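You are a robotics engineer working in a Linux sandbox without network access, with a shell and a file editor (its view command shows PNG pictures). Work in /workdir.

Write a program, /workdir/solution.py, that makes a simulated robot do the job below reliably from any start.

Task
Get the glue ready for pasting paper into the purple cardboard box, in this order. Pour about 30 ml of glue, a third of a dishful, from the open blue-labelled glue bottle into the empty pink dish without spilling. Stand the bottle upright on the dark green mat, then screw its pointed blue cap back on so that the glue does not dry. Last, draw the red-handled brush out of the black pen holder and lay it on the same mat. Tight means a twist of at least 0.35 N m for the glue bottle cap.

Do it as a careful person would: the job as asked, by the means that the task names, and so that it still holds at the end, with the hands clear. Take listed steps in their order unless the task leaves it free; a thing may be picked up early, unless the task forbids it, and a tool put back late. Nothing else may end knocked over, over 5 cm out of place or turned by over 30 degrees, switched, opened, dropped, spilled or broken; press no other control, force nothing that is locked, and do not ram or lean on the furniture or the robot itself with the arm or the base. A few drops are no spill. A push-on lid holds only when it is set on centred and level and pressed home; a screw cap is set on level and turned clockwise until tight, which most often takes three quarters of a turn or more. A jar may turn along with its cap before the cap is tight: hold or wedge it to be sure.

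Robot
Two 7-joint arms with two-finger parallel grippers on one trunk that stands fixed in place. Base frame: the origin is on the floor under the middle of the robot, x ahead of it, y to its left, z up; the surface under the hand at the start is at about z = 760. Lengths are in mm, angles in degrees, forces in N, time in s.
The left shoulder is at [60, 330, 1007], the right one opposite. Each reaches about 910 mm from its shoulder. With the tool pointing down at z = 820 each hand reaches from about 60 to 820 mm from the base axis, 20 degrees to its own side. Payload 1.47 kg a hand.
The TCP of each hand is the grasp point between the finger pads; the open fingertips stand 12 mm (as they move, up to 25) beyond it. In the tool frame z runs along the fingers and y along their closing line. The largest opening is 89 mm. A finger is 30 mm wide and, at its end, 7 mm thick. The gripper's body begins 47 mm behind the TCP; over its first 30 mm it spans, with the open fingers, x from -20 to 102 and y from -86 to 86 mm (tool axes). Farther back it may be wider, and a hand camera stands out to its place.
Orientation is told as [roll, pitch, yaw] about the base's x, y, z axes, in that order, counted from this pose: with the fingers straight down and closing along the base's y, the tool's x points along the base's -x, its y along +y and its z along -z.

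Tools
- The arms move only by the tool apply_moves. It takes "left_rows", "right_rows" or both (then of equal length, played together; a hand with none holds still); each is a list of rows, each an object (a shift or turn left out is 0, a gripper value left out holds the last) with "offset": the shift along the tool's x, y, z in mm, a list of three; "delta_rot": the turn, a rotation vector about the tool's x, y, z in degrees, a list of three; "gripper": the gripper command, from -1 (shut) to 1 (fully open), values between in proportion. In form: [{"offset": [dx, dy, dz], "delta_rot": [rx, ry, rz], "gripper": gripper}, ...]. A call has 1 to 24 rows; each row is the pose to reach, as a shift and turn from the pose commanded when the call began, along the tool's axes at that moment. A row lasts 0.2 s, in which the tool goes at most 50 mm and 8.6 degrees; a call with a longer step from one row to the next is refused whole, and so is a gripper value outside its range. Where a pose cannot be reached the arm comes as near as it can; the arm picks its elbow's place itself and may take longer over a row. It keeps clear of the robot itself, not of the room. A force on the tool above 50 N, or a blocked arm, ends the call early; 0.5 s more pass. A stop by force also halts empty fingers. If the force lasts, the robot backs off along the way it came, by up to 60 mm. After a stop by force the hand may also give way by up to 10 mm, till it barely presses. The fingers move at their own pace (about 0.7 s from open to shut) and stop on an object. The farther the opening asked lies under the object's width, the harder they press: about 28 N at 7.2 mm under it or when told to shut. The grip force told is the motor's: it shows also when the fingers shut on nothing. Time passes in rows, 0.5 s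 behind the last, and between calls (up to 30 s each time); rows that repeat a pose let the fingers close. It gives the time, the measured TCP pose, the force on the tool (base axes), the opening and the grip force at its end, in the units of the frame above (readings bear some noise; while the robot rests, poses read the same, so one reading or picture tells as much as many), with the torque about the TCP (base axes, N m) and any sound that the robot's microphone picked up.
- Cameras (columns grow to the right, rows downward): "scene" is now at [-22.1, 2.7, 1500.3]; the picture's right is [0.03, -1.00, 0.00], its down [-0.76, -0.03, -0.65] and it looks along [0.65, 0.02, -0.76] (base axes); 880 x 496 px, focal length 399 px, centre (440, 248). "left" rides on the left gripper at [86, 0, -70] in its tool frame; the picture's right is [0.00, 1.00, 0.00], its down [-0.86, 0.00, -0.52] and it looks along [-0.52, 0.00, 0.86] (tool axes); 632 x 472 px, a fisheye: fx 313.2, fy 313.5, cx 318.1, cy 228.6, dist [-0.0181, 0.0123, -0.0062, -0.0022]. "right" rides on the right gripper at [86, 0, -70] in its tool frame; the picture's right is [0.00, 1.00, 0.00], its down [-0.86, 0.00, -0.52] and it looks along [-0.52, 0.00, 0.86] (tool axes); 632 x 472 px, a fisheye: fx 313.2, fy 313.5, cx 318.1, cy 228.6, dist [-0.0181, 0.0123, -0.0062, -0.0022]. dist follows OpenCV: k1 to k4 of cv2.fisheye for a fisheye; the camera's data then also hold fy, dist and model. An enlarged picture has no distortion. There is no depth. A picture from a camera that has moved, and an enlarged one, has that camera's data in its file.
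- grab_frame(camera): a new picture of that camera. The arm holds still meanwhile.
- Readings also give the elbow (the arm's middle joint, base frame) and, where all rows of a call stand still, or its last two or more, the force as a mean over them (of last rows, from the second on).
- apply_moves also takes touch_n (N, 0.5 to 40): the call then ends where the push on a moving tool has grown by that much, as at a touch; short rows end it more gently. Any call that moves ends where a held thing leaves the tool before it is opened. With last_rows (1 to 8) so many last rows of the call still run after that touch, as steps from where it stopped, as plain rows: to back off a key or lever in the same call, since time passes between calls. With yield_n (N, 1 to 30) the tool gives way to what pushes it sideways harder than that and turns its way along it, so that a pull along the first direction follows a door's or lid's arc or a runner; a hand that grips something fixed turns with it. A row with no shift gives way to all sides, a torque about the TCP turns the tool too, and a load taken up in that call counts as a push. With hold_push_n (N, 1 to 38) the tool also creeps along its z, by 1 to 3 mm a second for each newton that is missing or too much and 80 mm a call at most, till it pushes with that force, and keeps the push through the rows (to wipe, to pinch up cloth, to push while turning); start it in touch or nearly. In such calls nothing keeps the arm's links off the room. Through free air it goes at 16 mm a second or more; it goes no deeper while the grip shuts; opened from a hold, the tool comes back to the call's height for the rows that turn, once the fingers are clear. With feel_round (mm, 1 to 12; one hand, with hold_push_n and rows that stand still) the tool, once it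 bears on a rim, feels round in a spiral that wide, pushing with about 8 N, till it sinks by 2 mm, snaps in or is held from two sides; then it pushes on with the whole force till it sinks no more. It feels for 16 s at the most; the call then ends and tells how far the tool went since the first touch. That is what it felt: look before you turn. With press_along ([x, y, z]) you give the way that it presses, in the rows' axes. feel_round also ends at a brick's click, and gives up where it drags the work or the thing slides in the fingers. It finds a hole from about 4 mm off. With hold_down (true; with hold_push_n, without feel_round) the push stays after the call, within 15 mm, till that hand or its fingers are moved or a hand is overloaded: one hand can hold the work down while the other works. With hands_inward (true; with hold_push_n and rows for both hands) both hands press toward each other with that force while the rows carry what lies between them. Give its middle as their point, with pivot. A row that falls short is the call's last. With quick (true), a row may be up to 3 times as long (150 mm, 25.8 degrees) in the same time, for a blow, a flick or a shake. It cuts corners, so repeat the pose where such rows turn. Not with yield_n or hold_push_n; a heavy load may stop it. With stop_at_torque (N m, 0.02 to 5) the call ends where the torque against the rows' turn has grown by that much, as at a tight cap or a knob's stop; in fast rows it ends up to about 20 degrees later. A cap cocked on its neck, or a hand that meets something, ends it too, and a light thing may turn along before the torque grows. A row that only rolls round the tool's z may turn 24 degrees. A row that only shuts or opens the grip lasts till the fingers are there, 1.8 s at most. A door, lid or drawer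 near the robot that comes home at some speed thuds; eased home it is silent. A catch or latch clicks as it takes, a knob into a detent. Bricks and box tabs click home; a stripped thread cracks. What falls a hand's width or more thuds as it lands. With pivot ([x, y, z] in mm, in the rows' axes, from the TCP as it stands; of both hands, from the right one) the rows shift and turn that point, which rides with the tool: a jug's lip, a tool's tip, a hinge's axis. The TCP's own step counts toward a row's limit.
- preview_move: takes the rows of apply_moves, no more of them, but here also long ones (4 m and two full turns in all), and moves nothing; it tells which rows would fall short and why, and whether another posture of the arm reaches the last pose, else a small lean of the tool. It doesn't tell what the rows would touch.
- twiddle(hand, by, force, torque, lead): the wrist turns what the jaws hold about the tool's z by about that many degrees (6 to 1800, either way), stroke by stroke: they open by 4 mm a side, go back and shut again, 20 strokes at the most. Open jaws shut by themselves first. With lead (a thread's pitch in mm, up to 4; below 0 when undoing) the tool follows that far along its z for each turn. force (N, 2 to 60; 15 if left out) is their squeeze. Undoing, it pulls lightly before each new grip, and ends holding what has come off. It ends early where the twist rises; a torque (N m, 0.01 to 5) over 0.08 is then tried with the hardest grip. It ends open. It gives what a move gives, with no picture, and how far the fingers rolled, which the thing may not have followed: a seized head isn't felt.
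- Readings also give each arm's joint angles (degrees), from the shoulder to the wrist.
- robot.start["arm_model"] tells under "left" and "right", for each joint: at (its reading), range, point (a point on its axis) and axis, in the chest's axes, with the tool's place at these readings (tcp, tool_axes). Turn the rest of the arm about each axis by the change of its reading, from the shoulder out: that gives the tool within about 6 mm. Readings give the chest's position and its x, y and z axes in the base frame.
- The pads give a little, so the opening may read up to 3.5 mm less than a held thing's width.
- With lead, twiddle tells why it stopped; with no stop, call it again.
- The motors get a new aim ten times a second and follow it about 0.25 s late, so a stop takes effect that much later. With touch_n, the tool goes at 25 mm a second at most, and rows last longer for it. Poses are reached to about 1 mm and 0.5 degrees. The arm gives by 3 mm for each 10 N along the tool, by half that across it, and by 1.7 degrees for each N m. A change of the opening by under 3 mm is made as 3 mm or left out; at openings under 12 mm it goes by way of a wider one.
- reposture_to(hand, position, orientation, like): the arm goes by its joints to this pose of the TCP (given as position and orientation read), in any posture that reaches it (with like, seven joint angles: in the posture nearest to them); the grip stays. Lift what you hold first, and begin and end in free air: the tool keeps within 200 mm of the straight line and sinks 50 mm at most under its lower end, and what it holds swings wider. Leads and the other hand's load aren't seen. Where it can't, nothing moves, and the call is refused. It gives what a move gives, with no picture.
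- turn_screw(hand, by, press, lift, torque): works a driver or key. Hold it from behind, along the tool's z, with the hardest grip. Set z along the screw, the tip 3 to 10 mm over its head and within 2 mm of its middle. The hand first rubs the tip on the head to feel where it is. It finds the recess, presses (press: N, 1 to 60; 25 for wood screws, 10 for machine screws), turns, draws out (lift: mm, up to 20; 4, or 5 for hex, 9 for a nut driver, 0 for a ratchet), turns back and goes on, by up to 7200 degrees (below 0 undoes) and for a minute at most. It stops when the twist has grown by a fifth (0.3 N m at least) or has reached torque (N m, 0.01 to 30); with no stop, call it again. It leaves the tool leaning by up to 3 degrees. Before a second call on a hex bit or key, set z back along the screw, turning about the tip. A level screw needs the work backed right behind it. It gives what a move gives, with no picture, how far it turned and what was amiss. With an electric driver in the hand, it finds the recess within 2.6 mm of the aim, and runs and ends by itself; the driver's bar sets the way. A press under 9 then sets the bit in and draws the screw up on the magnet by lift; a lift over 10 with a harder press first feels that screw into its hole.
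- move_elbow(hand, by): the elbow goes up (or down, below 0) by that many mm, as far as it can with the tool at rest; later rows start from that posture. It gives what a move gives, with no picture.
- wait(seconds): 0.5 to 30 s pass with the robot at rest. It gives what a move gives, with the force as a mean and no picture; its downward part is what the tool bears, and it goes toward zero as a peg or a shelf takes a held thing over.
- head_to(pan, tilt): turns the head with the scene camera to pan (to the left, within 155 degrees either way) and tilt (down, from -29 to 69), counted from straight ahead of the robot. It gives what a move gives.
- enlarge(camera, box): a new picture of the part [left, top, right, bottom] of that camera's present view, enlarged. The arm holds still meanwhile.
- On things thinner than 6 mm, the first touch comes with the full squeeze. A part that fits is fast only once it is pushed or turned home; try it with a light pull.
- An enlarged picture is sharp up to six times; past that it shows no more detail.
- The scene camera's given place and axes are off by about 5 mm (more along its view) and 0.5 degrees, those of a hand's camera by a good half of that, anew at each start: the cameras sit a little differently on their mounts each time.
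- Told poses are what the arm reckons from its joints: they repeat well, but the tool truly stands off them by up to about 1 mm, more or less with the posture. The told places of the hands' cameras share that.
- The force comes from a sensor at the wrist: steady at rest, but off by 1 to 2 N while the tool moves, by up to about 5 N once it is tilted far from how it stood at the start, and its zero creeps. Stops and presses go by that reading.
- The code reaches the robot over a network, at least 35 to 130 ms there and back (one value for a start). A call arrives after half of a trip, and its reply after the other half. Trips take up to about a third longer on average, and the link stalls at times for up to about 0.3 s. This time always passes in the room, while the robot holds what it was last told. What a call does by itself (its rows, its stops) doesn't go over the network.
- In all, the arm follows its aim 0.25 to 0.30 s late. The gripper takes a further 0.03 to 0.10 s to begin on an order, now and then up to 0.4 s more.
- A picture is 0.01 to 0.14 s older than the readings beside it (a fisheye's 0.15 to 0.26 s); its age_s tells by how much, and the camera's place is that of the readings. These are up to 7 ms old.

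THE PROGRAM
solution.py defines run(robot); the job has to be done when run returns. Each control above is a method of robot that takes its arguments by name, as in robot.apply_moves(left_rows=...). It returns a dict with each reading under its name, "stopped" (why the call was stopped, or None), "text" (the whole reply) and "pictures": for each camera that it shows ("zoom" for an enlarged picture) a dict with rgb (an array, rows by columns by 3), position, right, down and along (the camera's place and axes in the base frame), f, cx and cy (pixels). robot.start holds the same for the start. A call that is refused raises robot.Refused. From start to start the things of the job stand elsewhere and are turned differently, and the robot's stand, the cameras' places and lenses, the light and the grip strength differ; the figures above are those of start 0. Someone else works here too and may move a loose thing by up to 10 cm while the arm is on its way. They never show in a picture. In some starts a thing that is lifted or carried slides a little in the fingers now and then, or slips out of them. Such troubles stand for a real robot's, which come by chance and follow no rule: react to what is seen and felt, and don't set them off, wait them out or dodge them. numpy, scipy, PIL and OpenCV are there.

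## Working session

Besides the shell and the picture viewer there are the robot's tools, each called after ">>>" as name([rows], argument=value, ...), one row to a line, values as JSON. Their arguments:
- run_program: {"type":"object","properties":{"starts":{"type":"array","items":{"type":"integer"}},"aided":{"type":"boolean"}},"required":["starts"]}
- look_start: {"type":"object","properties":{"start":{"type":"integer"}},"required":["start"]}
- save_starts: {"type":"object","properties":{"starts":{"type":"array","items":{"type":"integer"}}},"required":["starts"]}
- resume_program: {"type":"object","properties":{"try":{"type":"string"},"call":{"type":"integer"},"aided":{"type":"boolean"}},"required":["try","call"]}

Start 0 reads:
clock: 0.0
left_position: [361.1, 151.5, 1088.5]
left_orientation: [0.0, 0.0, 0.0]
left_ft_force: [0.0, 0.0, 0.0]
left_wrist_torque: [0.0, 0.0, 0.0]
left_opening: 88.8
left_finger_force: 0.0
left_joint angles: [62.9, -27.8, -24.4, 120.6, -11.2, 85.1, -138.0]
left_elbow: [35.9, 423.9, 1288.0]
right_position: [368.3, -133.0, 1096.7]
right_orientation: [0.0, 0.0, 0.0]
right_ft_force: [0.0, 0.0, 0.0]
right_wrist_torque: [0.0, 0.0, 0.0]
right_opening: 88.8
right_finger_force: 0.1
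right_joint angles: [59.1, -23.3, -20.7, 116.7, -8.1, 85.2, -139.4]
right_elbow: [40.0, -400.0, 1296.1]
chest position: [-0.1, 0.1, 1007.0]
chest axes: [[1.0, -0.0002, 0.0], [0.0002, 1.0, 0.0], [0.0, 0.0, 1.0]]
head pan, tilt: [1.9, 49.4]
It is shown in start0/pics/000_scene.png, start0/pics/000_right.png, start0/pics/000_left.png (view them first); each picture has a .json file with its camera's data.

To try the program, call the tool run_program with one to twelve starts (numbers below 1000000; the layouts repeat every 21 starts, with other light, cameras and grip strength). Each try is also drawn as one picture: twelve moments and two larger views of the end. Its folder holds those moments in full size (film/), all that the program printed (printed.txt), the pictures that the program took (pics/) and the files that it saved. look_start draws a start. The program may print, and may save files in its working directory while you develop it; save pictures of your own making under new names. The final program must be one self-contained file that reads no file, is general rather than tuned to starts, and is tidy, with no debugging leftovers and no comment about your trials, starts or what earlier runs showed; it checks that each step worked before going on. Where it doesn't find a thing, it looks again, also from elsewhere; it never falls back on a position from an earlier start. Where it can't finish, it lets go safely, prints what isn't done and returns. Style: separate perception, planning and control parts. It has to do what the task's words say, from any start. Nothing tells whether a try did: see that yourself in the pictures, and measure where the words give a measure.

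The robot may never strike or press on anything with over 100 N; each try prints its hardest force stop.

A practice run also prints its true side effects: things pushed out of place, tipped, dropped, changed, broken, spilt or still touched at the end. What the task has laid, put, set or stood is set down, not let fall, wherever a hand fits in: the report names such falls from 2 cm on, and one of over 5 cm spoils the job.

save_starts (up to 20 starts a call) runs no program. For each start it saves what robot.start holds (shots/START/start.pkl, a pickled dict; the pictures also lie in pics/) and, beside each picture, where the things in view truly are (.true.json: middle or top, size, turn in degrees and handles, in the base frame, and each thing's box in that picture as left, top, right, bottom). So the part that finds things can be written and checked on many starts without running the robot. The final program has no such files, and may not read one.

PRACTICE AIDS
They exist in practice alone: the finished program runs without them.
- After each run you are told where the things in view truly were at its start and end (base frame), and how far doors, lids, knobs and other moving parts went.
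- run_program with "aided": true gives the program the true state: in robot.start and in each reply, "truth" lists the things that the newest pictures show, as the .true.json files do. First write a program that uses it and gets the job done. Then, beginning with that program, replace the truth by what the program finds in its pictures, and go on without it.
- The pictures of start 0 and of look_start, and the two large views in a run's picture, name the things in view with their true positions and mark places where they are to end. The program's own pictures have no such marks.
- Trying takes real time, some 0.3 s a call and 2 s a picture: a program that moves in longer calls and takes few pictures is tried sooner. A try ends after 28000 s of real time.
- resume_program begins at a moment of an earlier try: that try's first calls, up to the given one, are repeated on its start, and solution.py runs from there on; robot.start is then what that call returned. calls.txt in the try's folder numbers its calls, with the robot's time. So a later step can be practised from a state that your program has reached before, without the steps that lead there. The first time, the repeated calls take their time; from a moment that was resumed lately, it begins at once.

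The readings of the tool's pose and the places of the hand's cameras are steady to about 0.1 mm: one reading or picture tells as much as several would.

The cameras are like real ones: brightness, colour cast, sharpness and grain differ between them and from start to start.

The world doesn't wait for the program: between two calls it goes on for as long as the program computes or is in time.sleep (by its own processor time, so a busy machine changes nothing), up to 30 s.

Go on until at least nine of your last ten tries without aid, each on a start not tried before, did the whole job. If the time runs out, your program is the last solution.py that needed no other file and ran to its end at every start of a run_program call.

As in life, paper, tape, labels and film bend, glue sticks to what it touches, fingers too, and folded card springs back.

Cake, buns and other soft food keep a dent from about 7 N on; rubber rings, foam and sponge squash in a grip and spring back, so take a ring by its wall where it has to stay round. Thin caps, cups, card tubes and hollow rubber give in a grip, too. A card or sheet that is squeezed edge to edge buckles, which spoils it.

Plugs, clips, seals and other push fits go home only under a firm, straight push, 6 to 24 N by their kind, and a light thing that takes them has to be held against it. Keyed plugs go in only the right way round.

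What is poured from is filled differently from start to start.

```bash
cd /workdir; ls -laR . | head -50; cat start0/pics/*.json; nproc; free -g; python3 -c "import cv2, numpy, scipy; print(cv2.__version__, numpy.__version__, scipy.__version__)"; pip list 2>/dev/null
```

```text
.:
total 16
drwxr-xr-x  4 agent agent 4096 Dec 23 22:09 .
drwxr-xr-x 22 root  root  4096 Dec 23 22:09 ..
drwxr-xr-x  2 agent agent 4096 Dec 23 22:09 pics
drwxr-xr-x  3 agent agent 4096 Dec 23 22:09 start0

./pics:
total 8
drwxr-xr-x 2 agent agent 4096 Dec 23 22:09 .
drwxr-xr-x 4 agent agent 4096 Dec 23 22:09 ..

./start0:
total 12
drwxr-xr-x 3 agent agent 4096 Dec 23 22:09 .
drwxr-xr-x 4 agent agent 4096 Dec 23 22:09 ..
drwxr-xr-x 2 agent agent 4096 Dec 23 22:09 pics

./start0/pics:
total 1400
drwxr-xr-x 2 agent agent   4096 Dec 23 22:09 .
drwxr-xr-x 3 agent agent   4096 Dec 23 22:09 ..
-rw-r--r-- 1 agent agent    268 Jan  1  1970 000_left.json
-rw-r--r-- 1 agent agent 340460 Jan  1  1970 000_left.png
-rw-r--r-- 1 agent agent    274 Jan  1  1970 000_right.json
-rw-r--r-- 1 agent agent 388692 Jan  1  1970 000_right.png
-rw-r--r-- 1 agent agent    193 Jan  1  1970 000_scene.json
-rw-r--r-- 1 agent agent 678898 Jan  1  1970 000_scene.png
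{"position": [275.2, 151.6, 1158.7], "right": [0.0, 1.0, -0.0006], "down": [0.8552, 0.0003, 0.5183], "along": [0.5183, -0.0006, -0.8552], "f": 313.2, "cx": 318.1, "cy": 228.6, "fy": 313.5, "dist": [-0.0181, 0.0123, -0.0062, -0.0022], "model": "fisheye", "age_s": 0.23}{"position": [281.5, -132.8, 1166.8], "right": [0.0008, 1.0, -0.0008], "down": [0.8555, -0.0002, 0.5178], "along": [0.5178, -0.0011, -0.8555], "f": 313.2, "cx": 318.1, "cy": 228.6, "fy": 313.5, "dist": [-0.0181, 0.0123, -0.0062, -0.0022], "model": "fisheye", "age_s": 0.235}{"position": [-22.1, 2.7, 1500.3], "right": [0.0332, -0.9994, 0.0], "down": [-0.7584, -0.0252, -0.6513], "along": [0.651, 0.0217, -0.7588], "f": 398.6, "cx": 440.0, "cy": 248.0, "age_s": 0.086}2
               total        used        free      shared  buff/cache   available
Mem:               3           0           3           0           0           3
Swap:              0           0           0
4.12.0 2.3.5 1.16.1
```

View /workdir/start0/pics/000_scene.png

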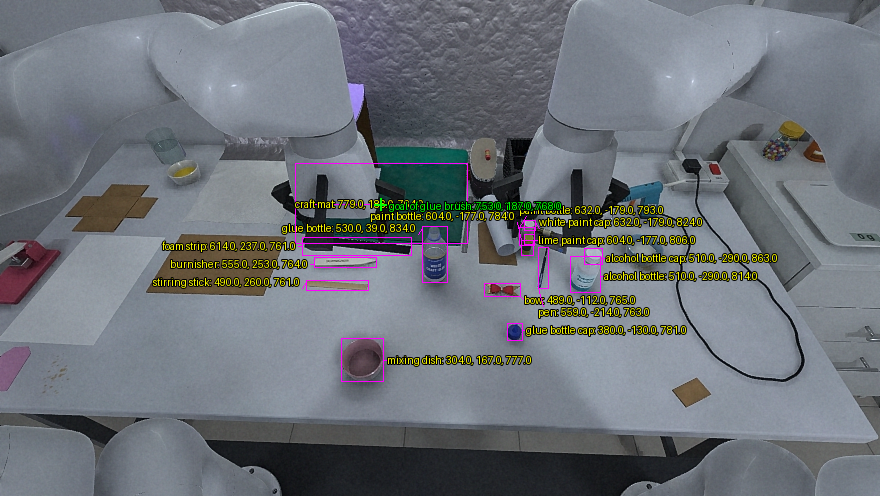

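View /workdir/start0/pics/000_right.png

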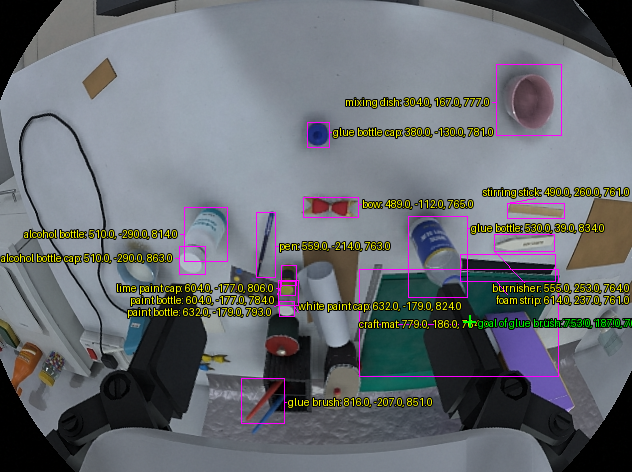

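View /workdir/start0/pics/000_left.png

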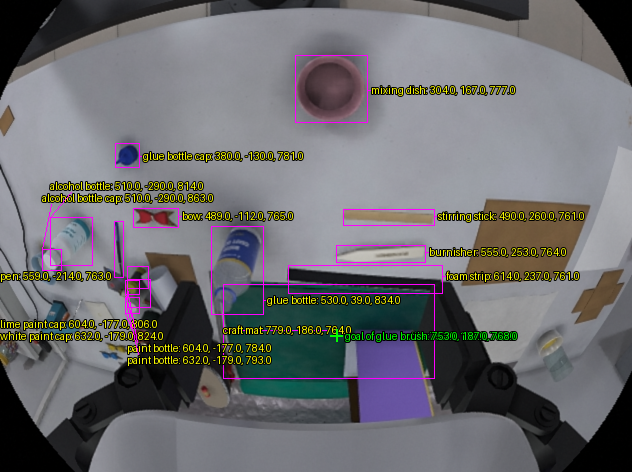

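>>> save_starts(starts=[0,1,2,3,4,5,6,7,8,9,10,11,12,13,14,15,16,17,18,19])

```text
shots/0: start.pkl, pics/000_scene.true.json, pics/000_right.true.json, pics/000_left.true.json
shots/1: start.pkl, pics/000_scene.true.json, pics/000_right.true.json, pics/000_left.true.json
shots/2: start.pkl, pics/000_scene.true.json, pics/000_right.true.json, pics/000_left.true.json
shots/3: start.pkl, pics/000_scene.true.json, pics/000_right.true.json, pics/000_left.true.json
shots/4: start.pkl, pics/000_scene.true.json, pics/000_right.true.json, pics/000_left.true.json
shots/5: start.pkl, pics/000_scene.true.json, pics/000_right.true.json, pics/000_left.true.json
shots/6: start.pkl, pics/000_scene.true.json, pics/000_right.true.json, pics/000_left.true.json
shots/7: start.pkl, pics/000_scene.true.json, pics/000_right.true.json, pics/000_left.true.json
shots/8: start.pkl, pics/000_scene.true.json, pics/000_right.true.json, pics/000_left.true.json
shots/9: start.pkl, pics/000_scene.true.json, pics/000_right.true.json, pics/000_left.true.json
shots/10: start.pkl, pics/000_scene.true.json, pics/000_right.true.json, pics/000_left.true.json
shots/11: start.pkl, pics/000_scene.true.json, pics/000_right.true.json, pics/000_left.true.json
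shots/12: start.pkl, pics/000_scene.true.json, pics/000_right.true.json, pics/000_left.true.json
shots/13: start.pkl, pics/000_scene.true.json, pics/000_right.true.json, pics/000_left.true.json
shots/14: start.pkl, pics/000_scene.true.json, pics/000_right.true.json, pics/000_left.true.json
shots/15: start.pkl, pics/000_scene.true.json, pics/000_right.true.json, pics/000_left.true.json
shots/16: start.pkl, pics/000_scene.true.json, pics/000_right.true.json, pics/000_left.true.json
shots/17: start.pkl, pics/000_scene.true.json, pics/000_right.true.json, pics/000_left.true.json
shots/18: start.pkl, pics/000_scene.true.json, pics/000_right.true.json, pics/000_left.true.json
shots/19: start.pkl, pics/000_scene.true.json, pics/000_right.true.json, pics/000_left.true.json
```

>>> save_starts(starts=[20])

```text
shots/20: start.pkl, pics/000_scene.true.json, pics/000_right.true.json, pics/000_left.true.json
```

```bash
cd /workdir; ls shots/0 shots/0/pics; cat shots/0/pics/000_scene.true.json; echo; cat shots/0/pics/000_right.true.json; python3 -c "
import pickle
d=pickle.load(open('shots/0/start.pkl','rb'))
for k,v in d.items():
    if k=='pictures':
        for c,p in v.items(): print(c,{a:(b if a!='rgb' else b.shape) for a,b in p.items()})
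    else: print(k,':',v)
"
```

```text
shots/0:
pics
start.pkl

shots/0/pics:
000_left.json
000_left.png
000_left.true.json
000_right.json
000_right.png
000_right.true.json
000_scene.json
000_scene.png
000_scene.true.json
{"time_s": 0.0, "things": [{"name": "glue bottle", "centre": [530.0, 39.0, 834.0], "size": [52.0, 52.0, 148.0], "yaw": -81.0, "tilt": 0, "foot_top_z": [760.0, 908.0], "box": [422, 226, 447, 282]}, {"name": "mixing dish", "centre": [304.0, 167.0, 777.0], "size": [80.0, 78.0, 35.0], "yaw": -107.0, "tilt": 0, "foot_top_z": [760.0, 795.0], "box": [341, 338, 383, 381]}, {"name": "craft mat", "centre": [779.0, 186.0, 764.0], "size": [447.0, 306.0, 3.0], "yaw": -90.0, "tilt": 0, "foot_top_z": [762.0, 765.0], "box": [295, 163, 467, 243]}, {"name": "glue brush", "centre": [816.0, -207.0, 851.0], "size": [22.0, 12.0, 198.0], "yaw": 0.0, "tilt": 30, "foot_top_z": [762.0, 939.0]}, {"name": "alcohol bottle cap", "centre": [510.0, -290.0, 863.0], "size": [32.0, 32.0, 16.0], "yaw": -100.0, "tilt": 0, "foot_top_z": [855.0, 871.0], "box": [584, 248, 602, 264]}, {"name": "glue bottle cap", "centre": [380.0, -130.0, 781.0], "size": [28.0, 28.0, 42.0], "yaw": -90.0, "tilt": 0, "foot_top_z": [760.0, 802.0], "box": [507, 323, 522, 340]}, {"name": "bow", "centre": [489.0, -112.0, 765.0], "size": [78.0, 26.0, 11.0], "yaw": -95.0, "tilt": 0, "foot_top_z": [760.0, 771.0], "box": [484, 283, 520, 296]}, {"name": "alcohol bottle", "centre": [510.0, -290.0, 814.0], "size": [46.0, 46.0, 108.0], "yaw": -100.0, "tilt": 0, "foot_top_z": [760.0, 868.0], "box": [570, 256, 600, 292]}, {"name": "stirring stick", "centre": [490.0, 260.0, 761.0], "size": [140.0, 16.0, 2.0], "yaw": -93.0, "tilt": 0, "foot_top_z": [760.0, 762.0], "box": [306, 280, 368, 290]}, {"name": "lime paint cap", "centre":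 [604.0, -177.0, 806.0], "size": [22.0, 22.0, 10.0], "yaw": 140.0, "tilt": 0, "foot_top_z": [801.0, 811.0], "box": [524, 234, 534, 244]}, {"name": "white paint cap", "centre": [632.0, -179.0, 824.0], "size": [24.0, 24.0, 11.0], "yaw": 130.0, "tilt": 0, "foot_top_z": [818.0, 829.0], "box": [524, 220, 535, 230]}, {"name": "pen", "centre": [559.0, -214.0, 763.0], "size": [125.0, 7.0, 6.0], "yaw": 164.0, "tilt": 0, "foot_top_z": [760.0, 766.0], "box": [538, 247, 548, 288]}, {"name": "burnisher", "centre": [555.0, 253.0, 764.0], "size": [145.0, 24.0, 9.0], "yaw": -86.0, "tilt": 0, "foot_top_z": [760.0, 769.0], "box": [314, 257, 376, 267]}, {"name": "paint bottle", "centre": [604.0, -177.0, 784.0], "size": [22.0, 22.0, 48.0], "yaw": 140.0, "tilt": 0, "foot_top_z": [760.0, 808.0], "box": [521, 240, 533, 255]}, {"name": "paint bottle", "centre": [632.0, -179.0, 793.0], "size": [27.0, 27.0, 66.0], "yaw": 130.0, "tilt": 0, "foot_top_z": [760.0, 826.0], "box": [519, 227, 534, 245]}, {"name": "foam strip", "centre": [614.0, 237.0, 761.0], "size": [270.0, 26.0, 2.0], "yaw": 84.0, "tilt": 0, "foot_top_z": [760.0, 762.0], "box": [302, 237, 411, 255]}]}
{"time_s": 0.0, "things": [{"name": "glue bottle", "centre": [530.0, 39.0, 834.0], "size": [52.0, 52.0, 148.0], "yaw": -81.0, "tilt": 0, "foot_top_z": [760.0, 908.0], "box": [408, 216, 467, 297]}, {"name": "mixing dish", "centre": [304.0, 167.0, 777.0], "size": [80.0, 78.0, 35.0], "yaw": -107.0, "tilt": 0, "foot_top_z": [760.0, 795.0], "box": [496, 64, 561, 135]}, {"name": "craft mat", "centre": [779.0, 186.0, 764.0], "size": [447.0, 306.0, 3.0], "yaw": -90.0, "tilt": 0, "foot_top_z": [762.0, 765.0], "box": [359, 269, 558, 376]}, {"name": "glue brush", "centre": [816.0, -207.0, 851.0], "size": [22.0, 12.0, 198.0], "yaw": 0.0, "tilt": 30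, "foot_top_z": [762.0, 939.0], "box": [241, 378, 284, 423]}, {"name": "alcohol bottle cap", "centre": [510.0, -290.0, 863.0], "size": [32.0, 32.0, 16.0], "yaw": -100.0, "tilt": 0, "foot_top_z": [855.0, 871.0], "box": [179, 246, 205, 274]}, {"name": "glue bottle cap", "centre": [380.0, -130.0, 781.0], "size": [28.0, 28.0, 42.0], "yaw": -90.0, "tilt": 0, "foot_top_z": [760.0, 802.0], "box": [307, 122, 329, 147]}, {"name": "bow", "centre": [489.0, -112.0, 765.0], "size": [78.0, 26.0, 11.0], "yaw": -95.0, "tilt": 0, "foot_top_z": [760.0, 771.0], "box": [303, 197, 358, 217]}, {"name": "alcohol bottle", "centre": [510.0, -290.0, 814.0], "size": [46.0, 46.0, 108.0], "yaw": -100.0, "tilt": 0, "foot_top_z": [760.0, 868.0], "box": [184, 207, 227, 261]}, {"name": "stirring stick", "centre": [490.0, 260.0, 761.0], "size": [140.0, 16.0, 2.0], "yaw": -93.0, "tilt": 0, "foot_top_z": [760.0, 762.0], "box": [507, 203, 564, 218]}, {"name": "lime paint cap", "centre": [604.0, -177.0, 806.0], "size": [22.0, 22.0, 10.0], "yaw": 140.0, "tilt": 0, "foot_top_z": [801.0, 811.0], "box": [280, 281, 295, 295]}, {"name": "white paint cap", "centre": [632.0, -179.0, 824.0], "size": [24.0, 24.0, 11.0], "yaw": 130.0, "tilt": 0, "foot_top_z": [818.0, 829.0], "box": [279, 301, 294, 316]}, {"name": "pen", "centre": [559.0, -214.0, 763.0], "size": [125.0, 7.0, 6.0], "yaw": 164.0, "tilt": 0, "foot_top_z": [760.0, 766.0], "box": [256, 212, 275, 277]}, {"name": "burnisher", "centre": [555.0, 253.0, 764.0], "size": [145.0, 24.0, 9.0], "yaw": -86.0, "tilt": 0, "foot_top_z": [760.0, 769.0], "box": [494, 234, 554, 251]}, {"name": "paint bottle", "centre": [604.0, -177.0, 784.0], "size": [22.0, 22.0, 48.0], "yaw": 140.0, "tilt": 0, "foot_top_z": [760.0, 808.0], "box": [281, 265, 296, 285]}, {"name": "paint bottle",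 "centre": [632.0, -179.0, 793.0], "size": [27.0, 27.0, 66.0], "yaw": 130.0, "tilt": 0, "foot_top_z": [760.0, 826.0], "box": [278, 280, 298, 305]}, {"name": "foam strip", "centre": [614.0, 237.0, 761.0], "size": [270.0, 26.0, 2.0], "yaw": 84.0, "tilt": 0, "foot_top_z": [760.0, 762.0], "box": [460, 254, 555, 281]}]}stopped : None
text : clock: 0.0
left_position: [361.1, 151.5, 1088.5]
left_orientation: [0.0, 0.0, 0.0]
left_ft_force: [0.0, 0.0, 0.0]
left_wrist_torque: [0.0, 0.0, 0.0]
left_opening: 88.8
left_finger_force: 0.0
left_joint angles: [62.9, -27.8, -24.4, 120.6, -11.2, 85.1, -138.0]
left_elbow: [35.9, 423.9, 1288.0]
right_position: [368.3, -133.0, 1096.7]
right_orientation: [0.0, 0.0, 0.0]
right_ft_force: [0.0, 0.0, 0.0]
right_wrist_torque: [0.0, 0.0, 0.0]
right_opening: 88.8
right_finger_force: 0.1
right_joint angles: [59.1, -23.3, -20.7, 116.7, -8.1, 85.2, -139.4]
right_elbow: [40.0, -400.0, 1296.1]
chest position: [-0.1, 0.1, 1007.0]
chest axes: [[1.0, -0.0002, 0.0], [0.0002, 1.0, 0.0], [0.0, 0.0, 1.0]]
head pan, tilt: [1.9, 49.4]
clock : 0.0
left_position : [361.1, 151.5, 1088.5]
left_orientation : [0.0, 0.0, 0.0]
left_ft_force : [0.0, 0.0, 0.0]
left_wrist_torque : [0.0, 0.0, 0.0]
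left_opening : 88.8
left_finger_force : 0.0
left_joint angles : [62.9, -27.8, -24.4, 120.6, -11.2, 85.1, -138.0]
left_elbow : [35.9, 423.9, 1288.0]
right_position : [368.3, -133.0, 1096.7]
right_orientation : [0.0, 0.0, 0.0]
right_ft_force : [0.0, 0.0, 0.0]
right_wrist_torque : [0.0, 0.0, 0.0]
right_opening : 88.8
right_finger_force : 0.1
right_joint angles : [59.1, -23.3, -20.7, 116.7, -8.1, 85.2, -139.4]
right_elbow : [40.0, -400.0, 1296.1]
chest position : [-0.1, 0.1, 1007.0]
chest axes : [[1.0, -0.0002, 0.0], [0.0002, 1.0, 0.0], [0.0, 0.0, 1.0]]
head pan, tilt : [1.9, 49.4]
scene {'position': array([ -22.1,    2.7, 1500.3]), 'right': array([ 0.0332, -0.9994,  0.    ]), 'down': array([-0.7584, -0.0252, -0.6513]), 'along': array([ 0.651 ,  0.0217, -0.7588]), 'f': 398.6, 'cx': 440.0, 'cy': 248.0, 'age_s': 0.086, 'rgb': (496, 880, 3)}
right {'position': array([ 281.5, -132.8, 1166.8]), 'right': array([ 8.e-04,  1.e+00, -8.e-04]), 'down': array([ 8.555e-01, -2.000e-04,  5.178e-01]), 'along': array([ 0.5178, -0.0011, -0.8555]), 'f': 313.2, 'cx': 318.1, 'cy': 228.6, 'fy': 313.5, 'dist': array([-0.0181,  0.0123, -0.0062, -0.0022]), 'model': 'fisheye', 'age_s': 0.235, 'rgb': (472, 632, 3)}
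left {'position': array([ 275.2,  151.6, 1158.7]), 'right': array([ 0.e+00,  1.e+00, -6.e-04]), 'down': array([8.552e-01, 3.000e-04, 5.183e-01]), 'along': array([ 5.183e-01, -6.000e-04, -8.552e-01]), 'f': 313.2, 'cx': 318.1, 'cy': 228.6, 'fy': 313.5, 'dist': array([-0.0181,  0.0123, -0.0062, -0.0022]), 'model': 'fisheye', 'age_s': 0.23, 'rgb': (472, 632, 3)}
arm_model : {'left': {'at': [62.91, -27.83, -24.38, 120.59, -11.17, 85.14, -137.99], 'range': [[-175.0, 175.0], [-116.0, 118.0], [-175.0, 175.0], [-3.0, 181.0], [-175.0, 175.0], [-95.0, 178.0], [-175.0, 175.0]], 'point': [[60.0, 330.0, 0.0], [60.0, 330.0, 0.0], [-2.3, 451.8, 259.1], [36.3, 424.0, 281.4], [304.6, 202.4, 328.4], [304.6, 202.4, 328.4], [361.1, 151.5, 231.5]], 'axis': [[0.0, 0.0, -1.0], [0.8903, 0.4554, 0.0], [0.2126, -0.4156, -0.8844], [0.6446, 0.7398, -0.1927], [-0.7403, 0.667, 0.0841], [0.6694, 0.7429, 0.0003], [-0.0007, 0.0001, 1.0]], 'slides': [False, False, False, False, False, False, False], 'tcp': [361.2, 151.5, 81.7], 'tool_axes': [[-1.0, 0.0001, -0.0007], [0.0001, 1.0, -0.0001], [0.0007, -0.0001, -1.0]]}, 'right': {'at': [59.09, -23.27, -20.73, 116.71, -8.06, 85.24, -139.39], 'range': [[-175.0, 175.0], [-116.0, 118.0], [-175.0, 175.0], [-3.0, 181.0], [-175.0, 175.0], [-95.0, 178.0], [-175.0, 175.0]], 'point': [[60.0, -330.0, 0.0], [60.0, -330.0, 0.0], [0.5, -429.3, 269.2], [39.6, -400.2, 288.6], [310.8, -182.2, 336.6], [310.8, -182.2, 336.6], [368.5, -132.8, 239.6]], 'axis': [[0.0, 0.0, 1.0], [-0.8579, 0.5137, 0.0], [-0.203, -0.339, 0.9186], [-0.6353, 0.7595, 0.1399], [0.7568, 0.6484, -0.0829], [-0.6506, 0.7594, 0.0001], [0.0, 0.0001, -1.0]], 'slides': [False, False, False, False, False, False, False], 'tcp': [368.5, -132.8, 89.8], 'tool_axes': [[-1.0, 0.0003, 0.0], [0.0003, 1.0, 0.0001], [0.0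, 0.0001, -1.0]]}}
```

```bash
cd /workdir; cat > /tmp/summ.py <<'E'
import json,pickle,glob
import numpy as np
for s in range(21):
    d=pickle.load(open(f'shots/{s}/start.pkl','rb'))
    T={}
    for c in ('scene','left','right'):
        for t in json.load(open(f'shots/{s}/pics/000_{c}.true.json'))['things']:
            T[t['name']]=t
    print('---',s,d['left_position'],d['right_position'],d['head pan, tilt'],d['chest position'], d['pictures']['scene']['position'])
    for n in T:
        if n in('glue bottle','mixing dish','craft mat','glue brush','glue bottle cap'):
            t=T[n];print('   ',n,t['centre'],t['size'],t['yaw'],t['tilt'],t['foot_top_z'], {k:v for k,v in t.items() if k not in('name','centre','size','yaw','tilt','foot_top_z','box')})
    print('    other:',[n for n in T if n not in('glue bottle','mixing dish','craft mat','glue brush','glue bottle cap')])
E
python3 /tmp/summ.py
```

```text
--- 0 [361.1, 151.5, 1088.5] [368.3, -133.0, 1096.7] [1.9, 49.4] [-0.1, 0.1, 1007.0] [ -22.1    2.7 1500.3]
    glue bottle [530.0, 39.0, 834.0] [52.0, 52.0, 148.0] -81.0 0 [760.0, 908.0] {}
    mixing dish [304.0, 167.0, 777.0] [80.0, 78.0, 35.0] -107.0 0 [760.0, 795.0] {}
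    craft mat [779.0, 186.0, 764.0] [447.0, 306.0, 3.0] -90.0 0 [762.0, 765.0] {}
    glue brush [816.0, -207.0, 851.0] [22.0, 12.0, 198.0] 0.0 30 [762.0, 939.0] {}
    glue bottle cap [380.0, -130.0, 781.0] [28.0, 28.0, 42.0] -90.0 0 [760.0, 802.0] {}
    other: ['alcohol bottle cap', 'bow', 'alcohol bottle', 'stirring stick', 'lime paint cap', 'white paint cap', 'pen', 'burnisher', 'paint bottle', 'foam strip']
--- 1 [329.0, 212.5, 1125.0] [379.2, -96.9, 1139.3] [16.5, 61.8] [0.1, -0.1, 1006.9] [ -38.4   18.8 1484.4]
    glue bottle [421.0, 162.0, 834.0] [52.0, 52.0, 148.0] -20.0 0 [760.0, 908.0] {}
    mixing dish [369.0, 6.0, 777.0] [80.0, 78.0, 35.0] -10.0 0 [760.0, 795.0] {}
    craft mat [779.0, 186.0, 764.0] [447.0, 306.0, 3.0] -90.0 0 [762.0, 765.0] {}
    glue brush [816.0, -207.0, 851.0] [22.0, 12.0, 198.0] 0.0 30 [762.0, 939.0] {}
    glue bottle cap [380.0, -130.0, 781.0] [28.0, 28.0, 42.0] -90.0 0 [760.0, 802.0] {}
    other: ['alcohol bottle cap', 'bow', 'stirring stick', 'alcohol bottle', 'lime paint cap', 'white paint cap', 'burnisher', 'paint bottle', 'pen']
--- 2 [389.0, 45.2, 1059.1] [420.5, -365.7, 1064.0] [-14.5, 55.5] [0.1, 0.1, 1007.1] [ -30.7  -18.4 1492.1]
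    glue bottle [344.0, -155.0, 834.0] [52.0, 52.0, 148.0] 75.0 0 [760.0, 908.0] {}
    mixing dish [240.0, 110.0, 777.0] [80.0, 78.0, 35.0] 158.0 0 [760.0, 795.0] {}
    craft mat [779.0, 87.0, 764.0] [447.0, 306.0, 3.0] -90.0 0 [762.0, 765.0] {}
    glue brush [816.0, -306.0, 851.0] [22.0, 12.0, 198.0] 0.0 30 [762.0, 939.0] {}
    glue bottle cap [380.0, -230.0, 781.0] [28.0, 28.0, 42.0] -90.0 0 [760.0, 802.0] {}
    other: ['alcohol bottle cap', 'alcohol bottle', 'lime paint cap', 'white paint cap', 'pen', 'stirring stick', 'bow', 'paint bottle', 'burnisher', 'plastic palette']
--- 3 [317.2, 41.9, 1149.0] [420.7, -270.4, 1099.2] [10.5, 54.1] [0.1, 0.1, 1007.0] [ -28.2   13.7 1493.9]
    glue bottle [298.0, -124.0, 834.0] [52.0, 52.0, 148.0] 86.0 0 [760.0, 908.0] {}
    mixing dish [338.0, 7.0, 777.0] [80.0, 78.0, 35.0] -15.0 0 [760.0, 795.0] {}
    craft mat [779.0, 86.0, 764.0] [447.0, 306.0, 3.0] -90.0 0 [762.0, 765.0] {}
    glue brush [816.0, -307.0, 851.0] [22.0, 12.0, 198.0] 0.0 30 [762.0, 939.0] {}
    glue bottle cap [380.0, -230.0, 781.0] [28.0, 28.0, 42.0] -90.0 0 [760.0, 802.0] {}
    other: ['alcohol bottle cap', 'alcohol bottle', 'lime paint cap', 'bow', 'white paint cap', 'pen', 'paint bottle', 'cardboard offcut', 'rolled paper', 'plastic palette']
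--- 4 [368.0, 135.3, 1082.1] [370.7, -123.8, 1113.4] [17.4, 49.2] [0.2, 0.0, 1007.0] [ -25.7   23.9 1500.4]
    glue bottle [530.0, 72.0, 834.0] [52.0, 52.0, 148.0] 7.0 0 [760.0, 908.0] {}
    mixing dish [345.0, 93.0, 777.0] [80.0, 78.0, 35.0] 54.0 0 [760.0, 795.0] {}
    craft mat [779.0, 186.0, 764.0] [447.0, 306.0, 3.0] -90.0 0 [762.0, 765.0] {}
    glue brush [816.0, -207.0, 851.0] [22.0, 12.0, 198.0] 0.0 30 [762.0, 939.0] {}
    glue bottle cap [380.0, -130.0, 781.0] [28.0, 28.0, 42.0] -90.0 0 [760.0, 802.0] {}
    other: ['alcohol bottle cap', 'stirring stick', 'bow', 'alcohol bottle', 'lime paint cap', 'burnisher', 'white paint cap', 'pen', 'paint bottle', 'foam strip']
--- 5 [353.6, 166.8, 1105.2] [370.5, -128.7, 1111.3] [19.2, 39.3] [-0.0, 0.1, 1007.1] [ -18.7   29.  1515.1]
    glue bottle [459.0, 71.0, 834.0] [52.0, 52.0, 148.0] -128.0 0 [760.0, 908.0] {}
    mixing dish [402.0, 230.0, 777.0] [80.0, 78.0, 35.0] -3.0 0 [760.0, 795.0] {}
    craft mat [829.0, 136.0, 764.0] [447.0, 306.0, 3.0] -90.0 0 [762.0, 765.0] {}
    glue brush [866.0, -257.0, 851.0] [22.0, 12.0, 198.0] 0.0 30 [762.0, 939.0] {}
    glue bottle cap [430.0, -180.0, 781.0] [28.0, 28.0, 42.0] -90.0 0 [760.0, 802.0] {}
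    other: ['alcohol bottle cap', 'bow', 'stirring stick', 'alcohol bottle', 'burnisher', 'lime paint cap', 'white paint cap', 'pen', 'paint bottle']
--- 6 [386.7, 56.2, 1078.0] [409.6, -215.4, 1040.2] [-3.7, 51.5] [0.0, -0.1, 1007.1] [ -24.3   -5.  1497.4]
    glue bottle [291.0, -107.0, 834.0] [52.0, 52.0, 148.0] -26.0 0 [760.0, 908.0] {}
    mixing dish [358.0, 81.0, 777.0] [80.0, 78.0, 35.0] -120.0 0 [760.0, 795.0] {}
    craft mat [779.0, 136.0, 764.0] [447.0, 306.0, 3.0] -90.0 0 [762.0, 765.0] {}
    glue brush [816.0, -257.0, 851.0] [22.0, 12.0, 198.0] 0.0 30 [762.0, 939.0] {}
    glue bottle cap [380.0, -180.0, 781.0] [28.0, 28.0, 42.0] -90.0 0 [760.0, 802.0] {}
    other: ['alcohol bottle cap', 'alcohol bottle', 'bow', 'lime paint cap', 'white paint cap', 'pen', 'paint bottle', 'cardboard offcut', 'stirring stick', 'rolled paper']
--- 7 [343.2, 188.6, 1109.6] [430.0, -171.7, 1055.7] [-11.6, 53.9] [-0.2, -0.1, 1007.0] [ -28.2  -15.1 1494.1]
    glue bottle [560.0, 40.0, 834.0] [52.0, 52.0, 148.0] 33.0 0 [760.0, 908.0] {}
    mixing dish [463.0, 258.0, 777.0] [80.0, 78.0, 35.0] 64.0 0 [760.0, 795.0] {}
    craft mat [829.0, 186.0, 764.0] [447.0, 306.0, 3.0] -90.0 0 [762.0, 765.0] {}
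    glue brush [866.0, -207.0, 851.0] [22.0, 12.0, 198.0] 0.0 30 [762.0, 939.0] {}
    glue bottle cap [430.0, -130.0, 781.0] [28.0, 28.0, 42.0] -90.0 0 [760.0, 802.0] {}
    other: ['alcohol bottle cap', 'alcohol bottle', 'bow', 'lime paint cap', 'white paint cap', 'pen', 'paint bottle', 'cardboard offcut', 'plastic palette', 'rolled paper']
--- 8 [317.7, 42.5, 1148.7] [449.1, -365.1, 1049.4] [19.8, 59.2] [0.1, -0.0, 1007.0] [ -36.7   23.5 1487.5]
    glue bottle [356.0, -182.0, 834.0] [52.0, 52.0, 148.0] 170.0 0 [760.0, 908.0] {}
    mixing dish [304.0, 189.0, 777.0] [80.0, 78.0, 35.0] -40.0 0 [760.0, 795.0] {}
    craft mat [829.0, 137.0, 764.0] [447.0, 306.0, 3.0] -90.0 0 [762.0, 765.0] {}
    glue brush [866.0, -256.0, 851.0] [22.0, 12.0, 198.0] 0.0 30 [762.0, 939.0] {}
    glue bottle cap [430.0, -180.0, 781.0] [28.0, 28.0, 42.0] -90.0 0 [760.0, 802.0] {}
    other: ['alcohol bottle cap', 'alcohol bottle', 'pen', 'cardboard scrap', 'lime paint cap', 'white paint cap', 'bow', 'paint bottle', 'glue dish', 'plastic palette']
--- 9 [357.8, 157.9, 1149.3] [365.8, -140.5, 1097.6] [19.1, 50.9] [-0.0, -0.0, 1007.0] [ -27.9   25.7 1498.2]
    glue bottle [547.0, -12.0, 834.0] [52.0, 52.0, 148.0] -144.0 0 [760.0, 908.0] {}
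    mixing dish [450.0, 193.0, 777.0] [80.0, 78.0, 35.0] -47.0 0 [760.0, 795.0] {}
    craft mat [829.0, 137.0, 764.0] [447.0, 306.0, 3.0] -90.0 0 [762.0, 765.0] {}
    glue brush [866.0, -256.0, 851.0] [22.0, 12.0, 198.0] 0.0 30 [762.0, 939.0] {}
    glue bottle cap [430.0, -180.0, 781.0] [28.0, 28.0, 42.0] -90.0 0 [760.0, 802.0] {}
    other: ['alcohol bottle cap', 'bow', 'alcohol bottle', 'lime paint cap', 'white paint cap', 'pen', 'stirring stick', 'paint bottle']
--- 10 [318.6, 33.9, 1149.0] [469.3, -352.9, 1068.0] [6.8, 49.3] [-0.0, -0.0, 1006.9] [ -22.6    9.4 1500.4]
    glue bottle [445.0, -259.0, 834.0] [52.0, 52.0, 148.0] -164.0 0 [760.0, 908.0] {}
    mixing dish [318.0, 225.0, 777.0] [80.0, 78.0, 35.0] 65.0 0 [760.0, 795.0] {}
    craft mat [779.0, 137.0, 764.0] [447.0, 306.0, 3.0] -90.0 0 [762.0, 765.0] {}
    glue brush [816.0, -256.0, 851.0] [22.0, 12.0, 198.0] 0.0 30 [762.0, 939.0] {}
    glue bottle cap [380.0, -180.0, 781.0] [28.0, 28.0, 42.0] -90.0 0 [760.0, 802.0] {}
    other: ['alcohol bottle cap', 'alcohol bottle', 'white paint cap', 'lime paint cap', 'pen', 'paint bottle', 'glue dish', 'bow', 'plastic palette', 'glitter glue tube']
--- 11 [419.5, 195.6, 1105.2] [359.9, -153.5, 1109.9] [-10.4, 54.0] [0.0, 0.0, 1007.0] [ -28.   -13.5 1494. ]
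    glue bottle [530.0, 45.0, 834.0] [52.0, 52.0, 148.0] 129.0 0 [760.0, 908.0] {}
    mixing dish [360.0, -47.0, 777.0] [80.0, 78.0, 35.0] -168.0 0 [760.0, 795.0] {}
    craft mat [779.0, 136.0, 764.0] [447.0, 306.0, 3.0] -90.0 0 [762.0, 765.0] {}
    glue brush [816.0, -257.0, 851.0] [22.0, 12.0, 198.0] 0.0 30 [762.0, 939.0] {}
    glue bottle cap [380.0, -180.0, 781.0] [28.0, 28.0, 42.0] -90.0 0 [760.0, 802.0] {}
    other: ['alcohol bottle cap', 'stirring stick', 'burnisher', 'bow', 'alcohol bottle', 'lime paint cap', 'foam strip', 'white paint cap', 'pen', 'paint bottle']
--- 12 [379.6, 97.1, 1084.6] [403.3, -227.0, 1046.7] [15.8, 53.7] [0.0, -0.0, 1007.0] [ -29.4   20.5 1494.4]
    glue bottle [526.0, 16.0, 834.0] [52.0, 52.0, 148.0] -123.0 0 [760.0, 908.0] {}
    mixing dish [369.0, 24.0, 777.0] [80.0, 78.0, 35.0] 144.0 0 [760.0, 795.0] {}
    craft mat [829.0, 86.0, 764.0] [447.0, 306.0, 3.0] -90.0 0 [762.0, 765.0] {}
    glue brush [866.0, -307.0, 851.0] [22.0, 12.0, 198.0] 0.0 30 [762.0, 939.0] {}
    glue bottle cap [430.0, -230.0, 781.0] [28.0, 28.0, 42.0] -90.0 0 [760.0, 802.0] {}
    other: ['alcohol bottle cap', 'bow', 'alcohol bottle', 'lime paint cap', 'pen', 'white paint cap', 'stirring stick', 'paint bottle', 'burnisher', 'cardboard offcut']
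--- 13 [445.6, 124.2, 1042.3] [326.2, -216.8, 1139.4] [-13.4, 55.1] [-0.1, 0.1, 1007.1] [ -30.   -17.1 1492.6]
    glue bottle [587.0, 4.0, 834.0] [52.0, 52.0, 148.0] 155.0 0 [760.0, 908.0] {}
    mixing dish [327.0, -116.0, 777.0] [80.0, 78.0, 35.0] -169.0 0 [760.0, 795.0] {}
    craft mat [829.0, 136.0, 764.0] [447.0, 306.0, 3.0] -90.0 0 [762.0, 765.0] {}
    glue brush [866.0, -257.0, 851.0] [22.0, 12.0, 198.0] 0.0 30 [762.0, 939.0] {}
    glue bottle cap [430.0, -180.0, 781.0] [28.0, 28.0, 42.0] -90.0 0 [760.0, 802.0] {}
    other: ['stirring stick', 'burnisher', 'foam strip', 'alcohol bottle cap', 'bow', 'alcohol bottle']
--- 14 [378.3, 100.1, 1066.1] [351.5, -172.9, 1119.7] [-5.3, 48.7] [-0.0, 0.0, 1006.9] [ -21.9   -7.4 1501.1]
    glue bottle [287.0, -83.0, 834.0] [52.0, 52.0, 148.0] 6.0 0 [760.0, 908.0] {}
    mixing dish [321.0, 267.0, 777.0] [80.0, 78.0, 35.0] 13.0 0 [760.0, 795.0] {}
    craft mat [779.0, 137.0, 764.0] [447.0, 306.0, 3.0] -90.0 0 [762.0, 765.0] {}
    glue brush [816.0, -256.0, 851.0] [22.0, 12.0, 198.0] 0.0 30 [762.0, 939.0] {}
    glue bottle cap [380.0, -180.0, 781.0] [28.0, 28.0, 42.0] -90.0 0 [760.0, 802.0] {}
    other: ['alcohol bottle cap', 'stirring stick', 'burnisher', 'bow', 'alcohol bottle', 'foam strip', 'lime paint cap', 'white paint cap', 'pen', 'paint bottle']
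--- 15 [358.4, 157.5, 1139.6] [429.6, -172.4, 1050.1] [5.5, 46.4] [-0.1, -0.0, 1007.1] [ -19.8    8.  1504.5]
    glue bottle [398.0, -35.0, 834.0] [52.0, 52.0, 148.0] 103.0 0 [760.0, 908.0] {}
    mixing dish [358.0, 275.0, 777.0] [80.0, 78.0, 35.0] 55.0 0 [760.0, 795.0] {}
    craft mat [779.0, 136.0, 764.0] [447.0, 306.0, 3.0] -90.0 0 [762.0, 765.0] {}
    glue brush [816.0, -257.0, 851.0] [22.0, 12.0, 198.0] 0.0 30 [762.0, 939.0] {}
    glue bottle cap [380.0, -180.0, 781.0] [28.0, 28.0, 42.0] -90.0 0 [760.0, 802.0] {}
    other: ['alcohol bottle cap', 'bow', 'lime paint cap', 'alcohol bottle', 'white paint cap', 'paint bottle', 'pen', 'cardboard offcut', 'rolled paper', 'plastic palette']
--- 16 [430.6, 169.6, 1077.6] [412.4, -210.8, 1060.5] [16.6, 52.3] [-0.1, -0.1, 1007.1] [ -28.3   22.  1496.3]
    glue bottle [410.0, 9.0, 834.0] [52.0, 52.0, 148.0] 8.0 0 [760.0, 908.0] {}
    mixing dish [370.0, 146.0, 777.0] [80.0, 78.0, 35.0] -109.0 0 [760.0, 795.0] {}
    craft mat [829.0, 186.0, 764.0] [447.0, 306.0, 3.0] -90.0 0 [762.0, 765.0] {}
    glue brush [866.0, -207.0, 851.0] [22.0, 12.0, 198.0] 0.0 30 [762.0, 939.0] {}
    glue bottle cap [430.0, -130.0, 781.0] [28.0, 28.0, 42.0] -90.0 0 [760.0, 802.0] {}
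    other: ['alcohol bottle cap', 'alcohol bottle', 'bow', 'stirring stick', 'lime paint cap', 'pen', 'white paint cap', 'burnisher', 'paint bottle', 'cardboard scrap']
--- 17 [373.3, 117.3, 1144.5] [408.2, -219.9, 1060.4] [-8.0, 49.0] [-0.0, -0.1, 1007.2] [ -22.5  -11.2 1500.8]
    glue bottle [311.0, -28.0, 834.0] [52.0, 52.0, 148.0] 86.0 0 [760.0, 908.0] {}
    mixing dish [422.0, 147.0, 777.0] [80.0, 78.0, 35.0] 43.0 0 [760.0, 795.0] {}
    craft mat [779.0, 186.0, 764.0] [447.0, 306.0, 3.0] -90.0 0 [762.0, 765.0] {}
    glue brush [816.0, -207.0, 851.0] [22.0, 12.0, 198.0] 0.0 30 [762.0, 939.0] {}
    glue bottle cap [380.0, -130.0, 781.0] [28.0, 28.0, 42.0] -90.0 0 [760.0, 802.0] {}
    other: ['alcohol bottle cap', 'alcohol bottle', 'lime paint cap', 'bow', 'white paint cap', 'pen', 'paint bottle', 'plastic palette', 'glitter glue tube', 'cardboard offcut']
--- 18 [381.3, 89.2, 1060.0] [456.7, -399.4, 1058.5] [-18.7, 51.2] [-0.4, 0.0, 1007.0] [ -28.   -25.  1497.8]
    glue bottle [311.0, -204.0, 834.0] [52.0, 52.0, 148.0] -67.0 0 [760.0, 908.0] {}
    mixing dish [411.0, 193.0, 777.0] [80.0, 78.0, 35.0] -67.0 0 [760.0, 795.0] {}
    craft mat [779.0, 87.0, 764.0] [447.0, 306.0, 3.0] -90.0 0 [762.0, 765.0] {}
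    glue brush [816.0, -306.0, 851.0] [22.0, 12.0, 198.0] 0.0 30 [762.0, 939.0] {}
    glue bottle cap [380.0, -230.0, 781.0] [28.0, 28.0, 42.0] -90.0 0 [760.0, 802.0] {}
    other: ['alcohol bottle cap', 'alcohol bottle', 'lime paint cap', 'white paint cap', 'pen', 'stirring stick', 'paint bottle', 'burnisher', 'bow', 'glue dish']
--- 19 [382.8, 83.1, 1129.7] [386.2, -254.9, 1106.8] [2.7, 47.8] [-0.1, 0.0, 1006.8] [ -20.7    4.  1502.4]
    glue bottle [411.0, -95.0, 834.0] [52.0, 52.0, 148.0] -113.0 0 [760.0, 908.0] {}
    mixing dish [283.0, 154.0, 777.0] [80.0, 78.0, 35.0] -179.0 0 [760.0, 795.0] {}
    craft mat [779.0, 136.0, 764.0] [447.0, 306.0, 3.0] -90.0 0 [762.0, 765.0] {}
    glue brush [816.0, -257.0, 851.0] [22.0, 12.0, 198.0] 0.0 30 [762.0, 939.0] {}
    glue bottle cap [380.0, -180.0, 781.0] [28.0, 28.0, 42.0] -90.0 0 [760.0, 802.0] {}
    other: ['alcohol bottle cap', 'alcohol bottle', 'bow', 'lime paint cap', 'white paint cap', 'pen', 'paint bottle', 'stirring stick', 'burnisher', 'plastic palette']
--- 20 [358.3, 158.0, 1135.2] [402.2, -228.6, 1080.4] [-2.6, 48.9] [-0.1, -0.1, 1006.9] [ -21.7   -3.7 1500.9]
    glue bottle [433.0, 61.0, 834.0] [52.0, 52.0, 148.0] 174.0 0 [760.0, 908.0] {}
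    mixing dish [329.0, 22.0, 777.0] [80.0, 78.0, 35.0] -59.0 0 [760.0, 795.0] {}
    craft mat [779.0, 136.0, 764.0] [447.0, 306.0, 3.0] -90.0 0 [762.0, 765.0] {}
    glue brush [816.0, -257.0, 851.0] [22.0, 12.0, 198.0] 0.0 30 [762.0, 939.0] {}
    glue bottle cap [380.0, -180.0, 781.0] [28.0, 28.0, 42.0] -90.0 0 [760.0, 802.0] {}
    other: ['alcohol bottle cap', 'alcohol bottle', 'bow', 'lime paint cap', 'white paint cap', 'pen', 'paint bottle', 'stirring stick', 'cardboard offcut', 'plastic palette']
```

```bash
cd /workdir; mkdir -p view; cat > /tmp/m.py <<'E'
import pickle,cv2,numpy as np
ims=[pickle.load(open(f'shots/{s}/start.pkl','rb'))['pictures']['scene']['rgb'] for s in range(21)]
for k in range(4):
    sub=[]
    for s in range(6*k,6*k+6):
        im=ims[s].copy() if s<21 else np.zeros_like(ims[0])
        cv2.putText(im,str(s),(10,30),0,1,(255,0,0),2);sub.append(im)
    m=np.vstack([np.hstack(sub[2*i:2*i+2]) for i in range(3)])
    cv2.imwrite(f'view/scenes{k}.png',m[...,::-1])
E
python3 /tmp/m.py
```

```text
(no output)
```

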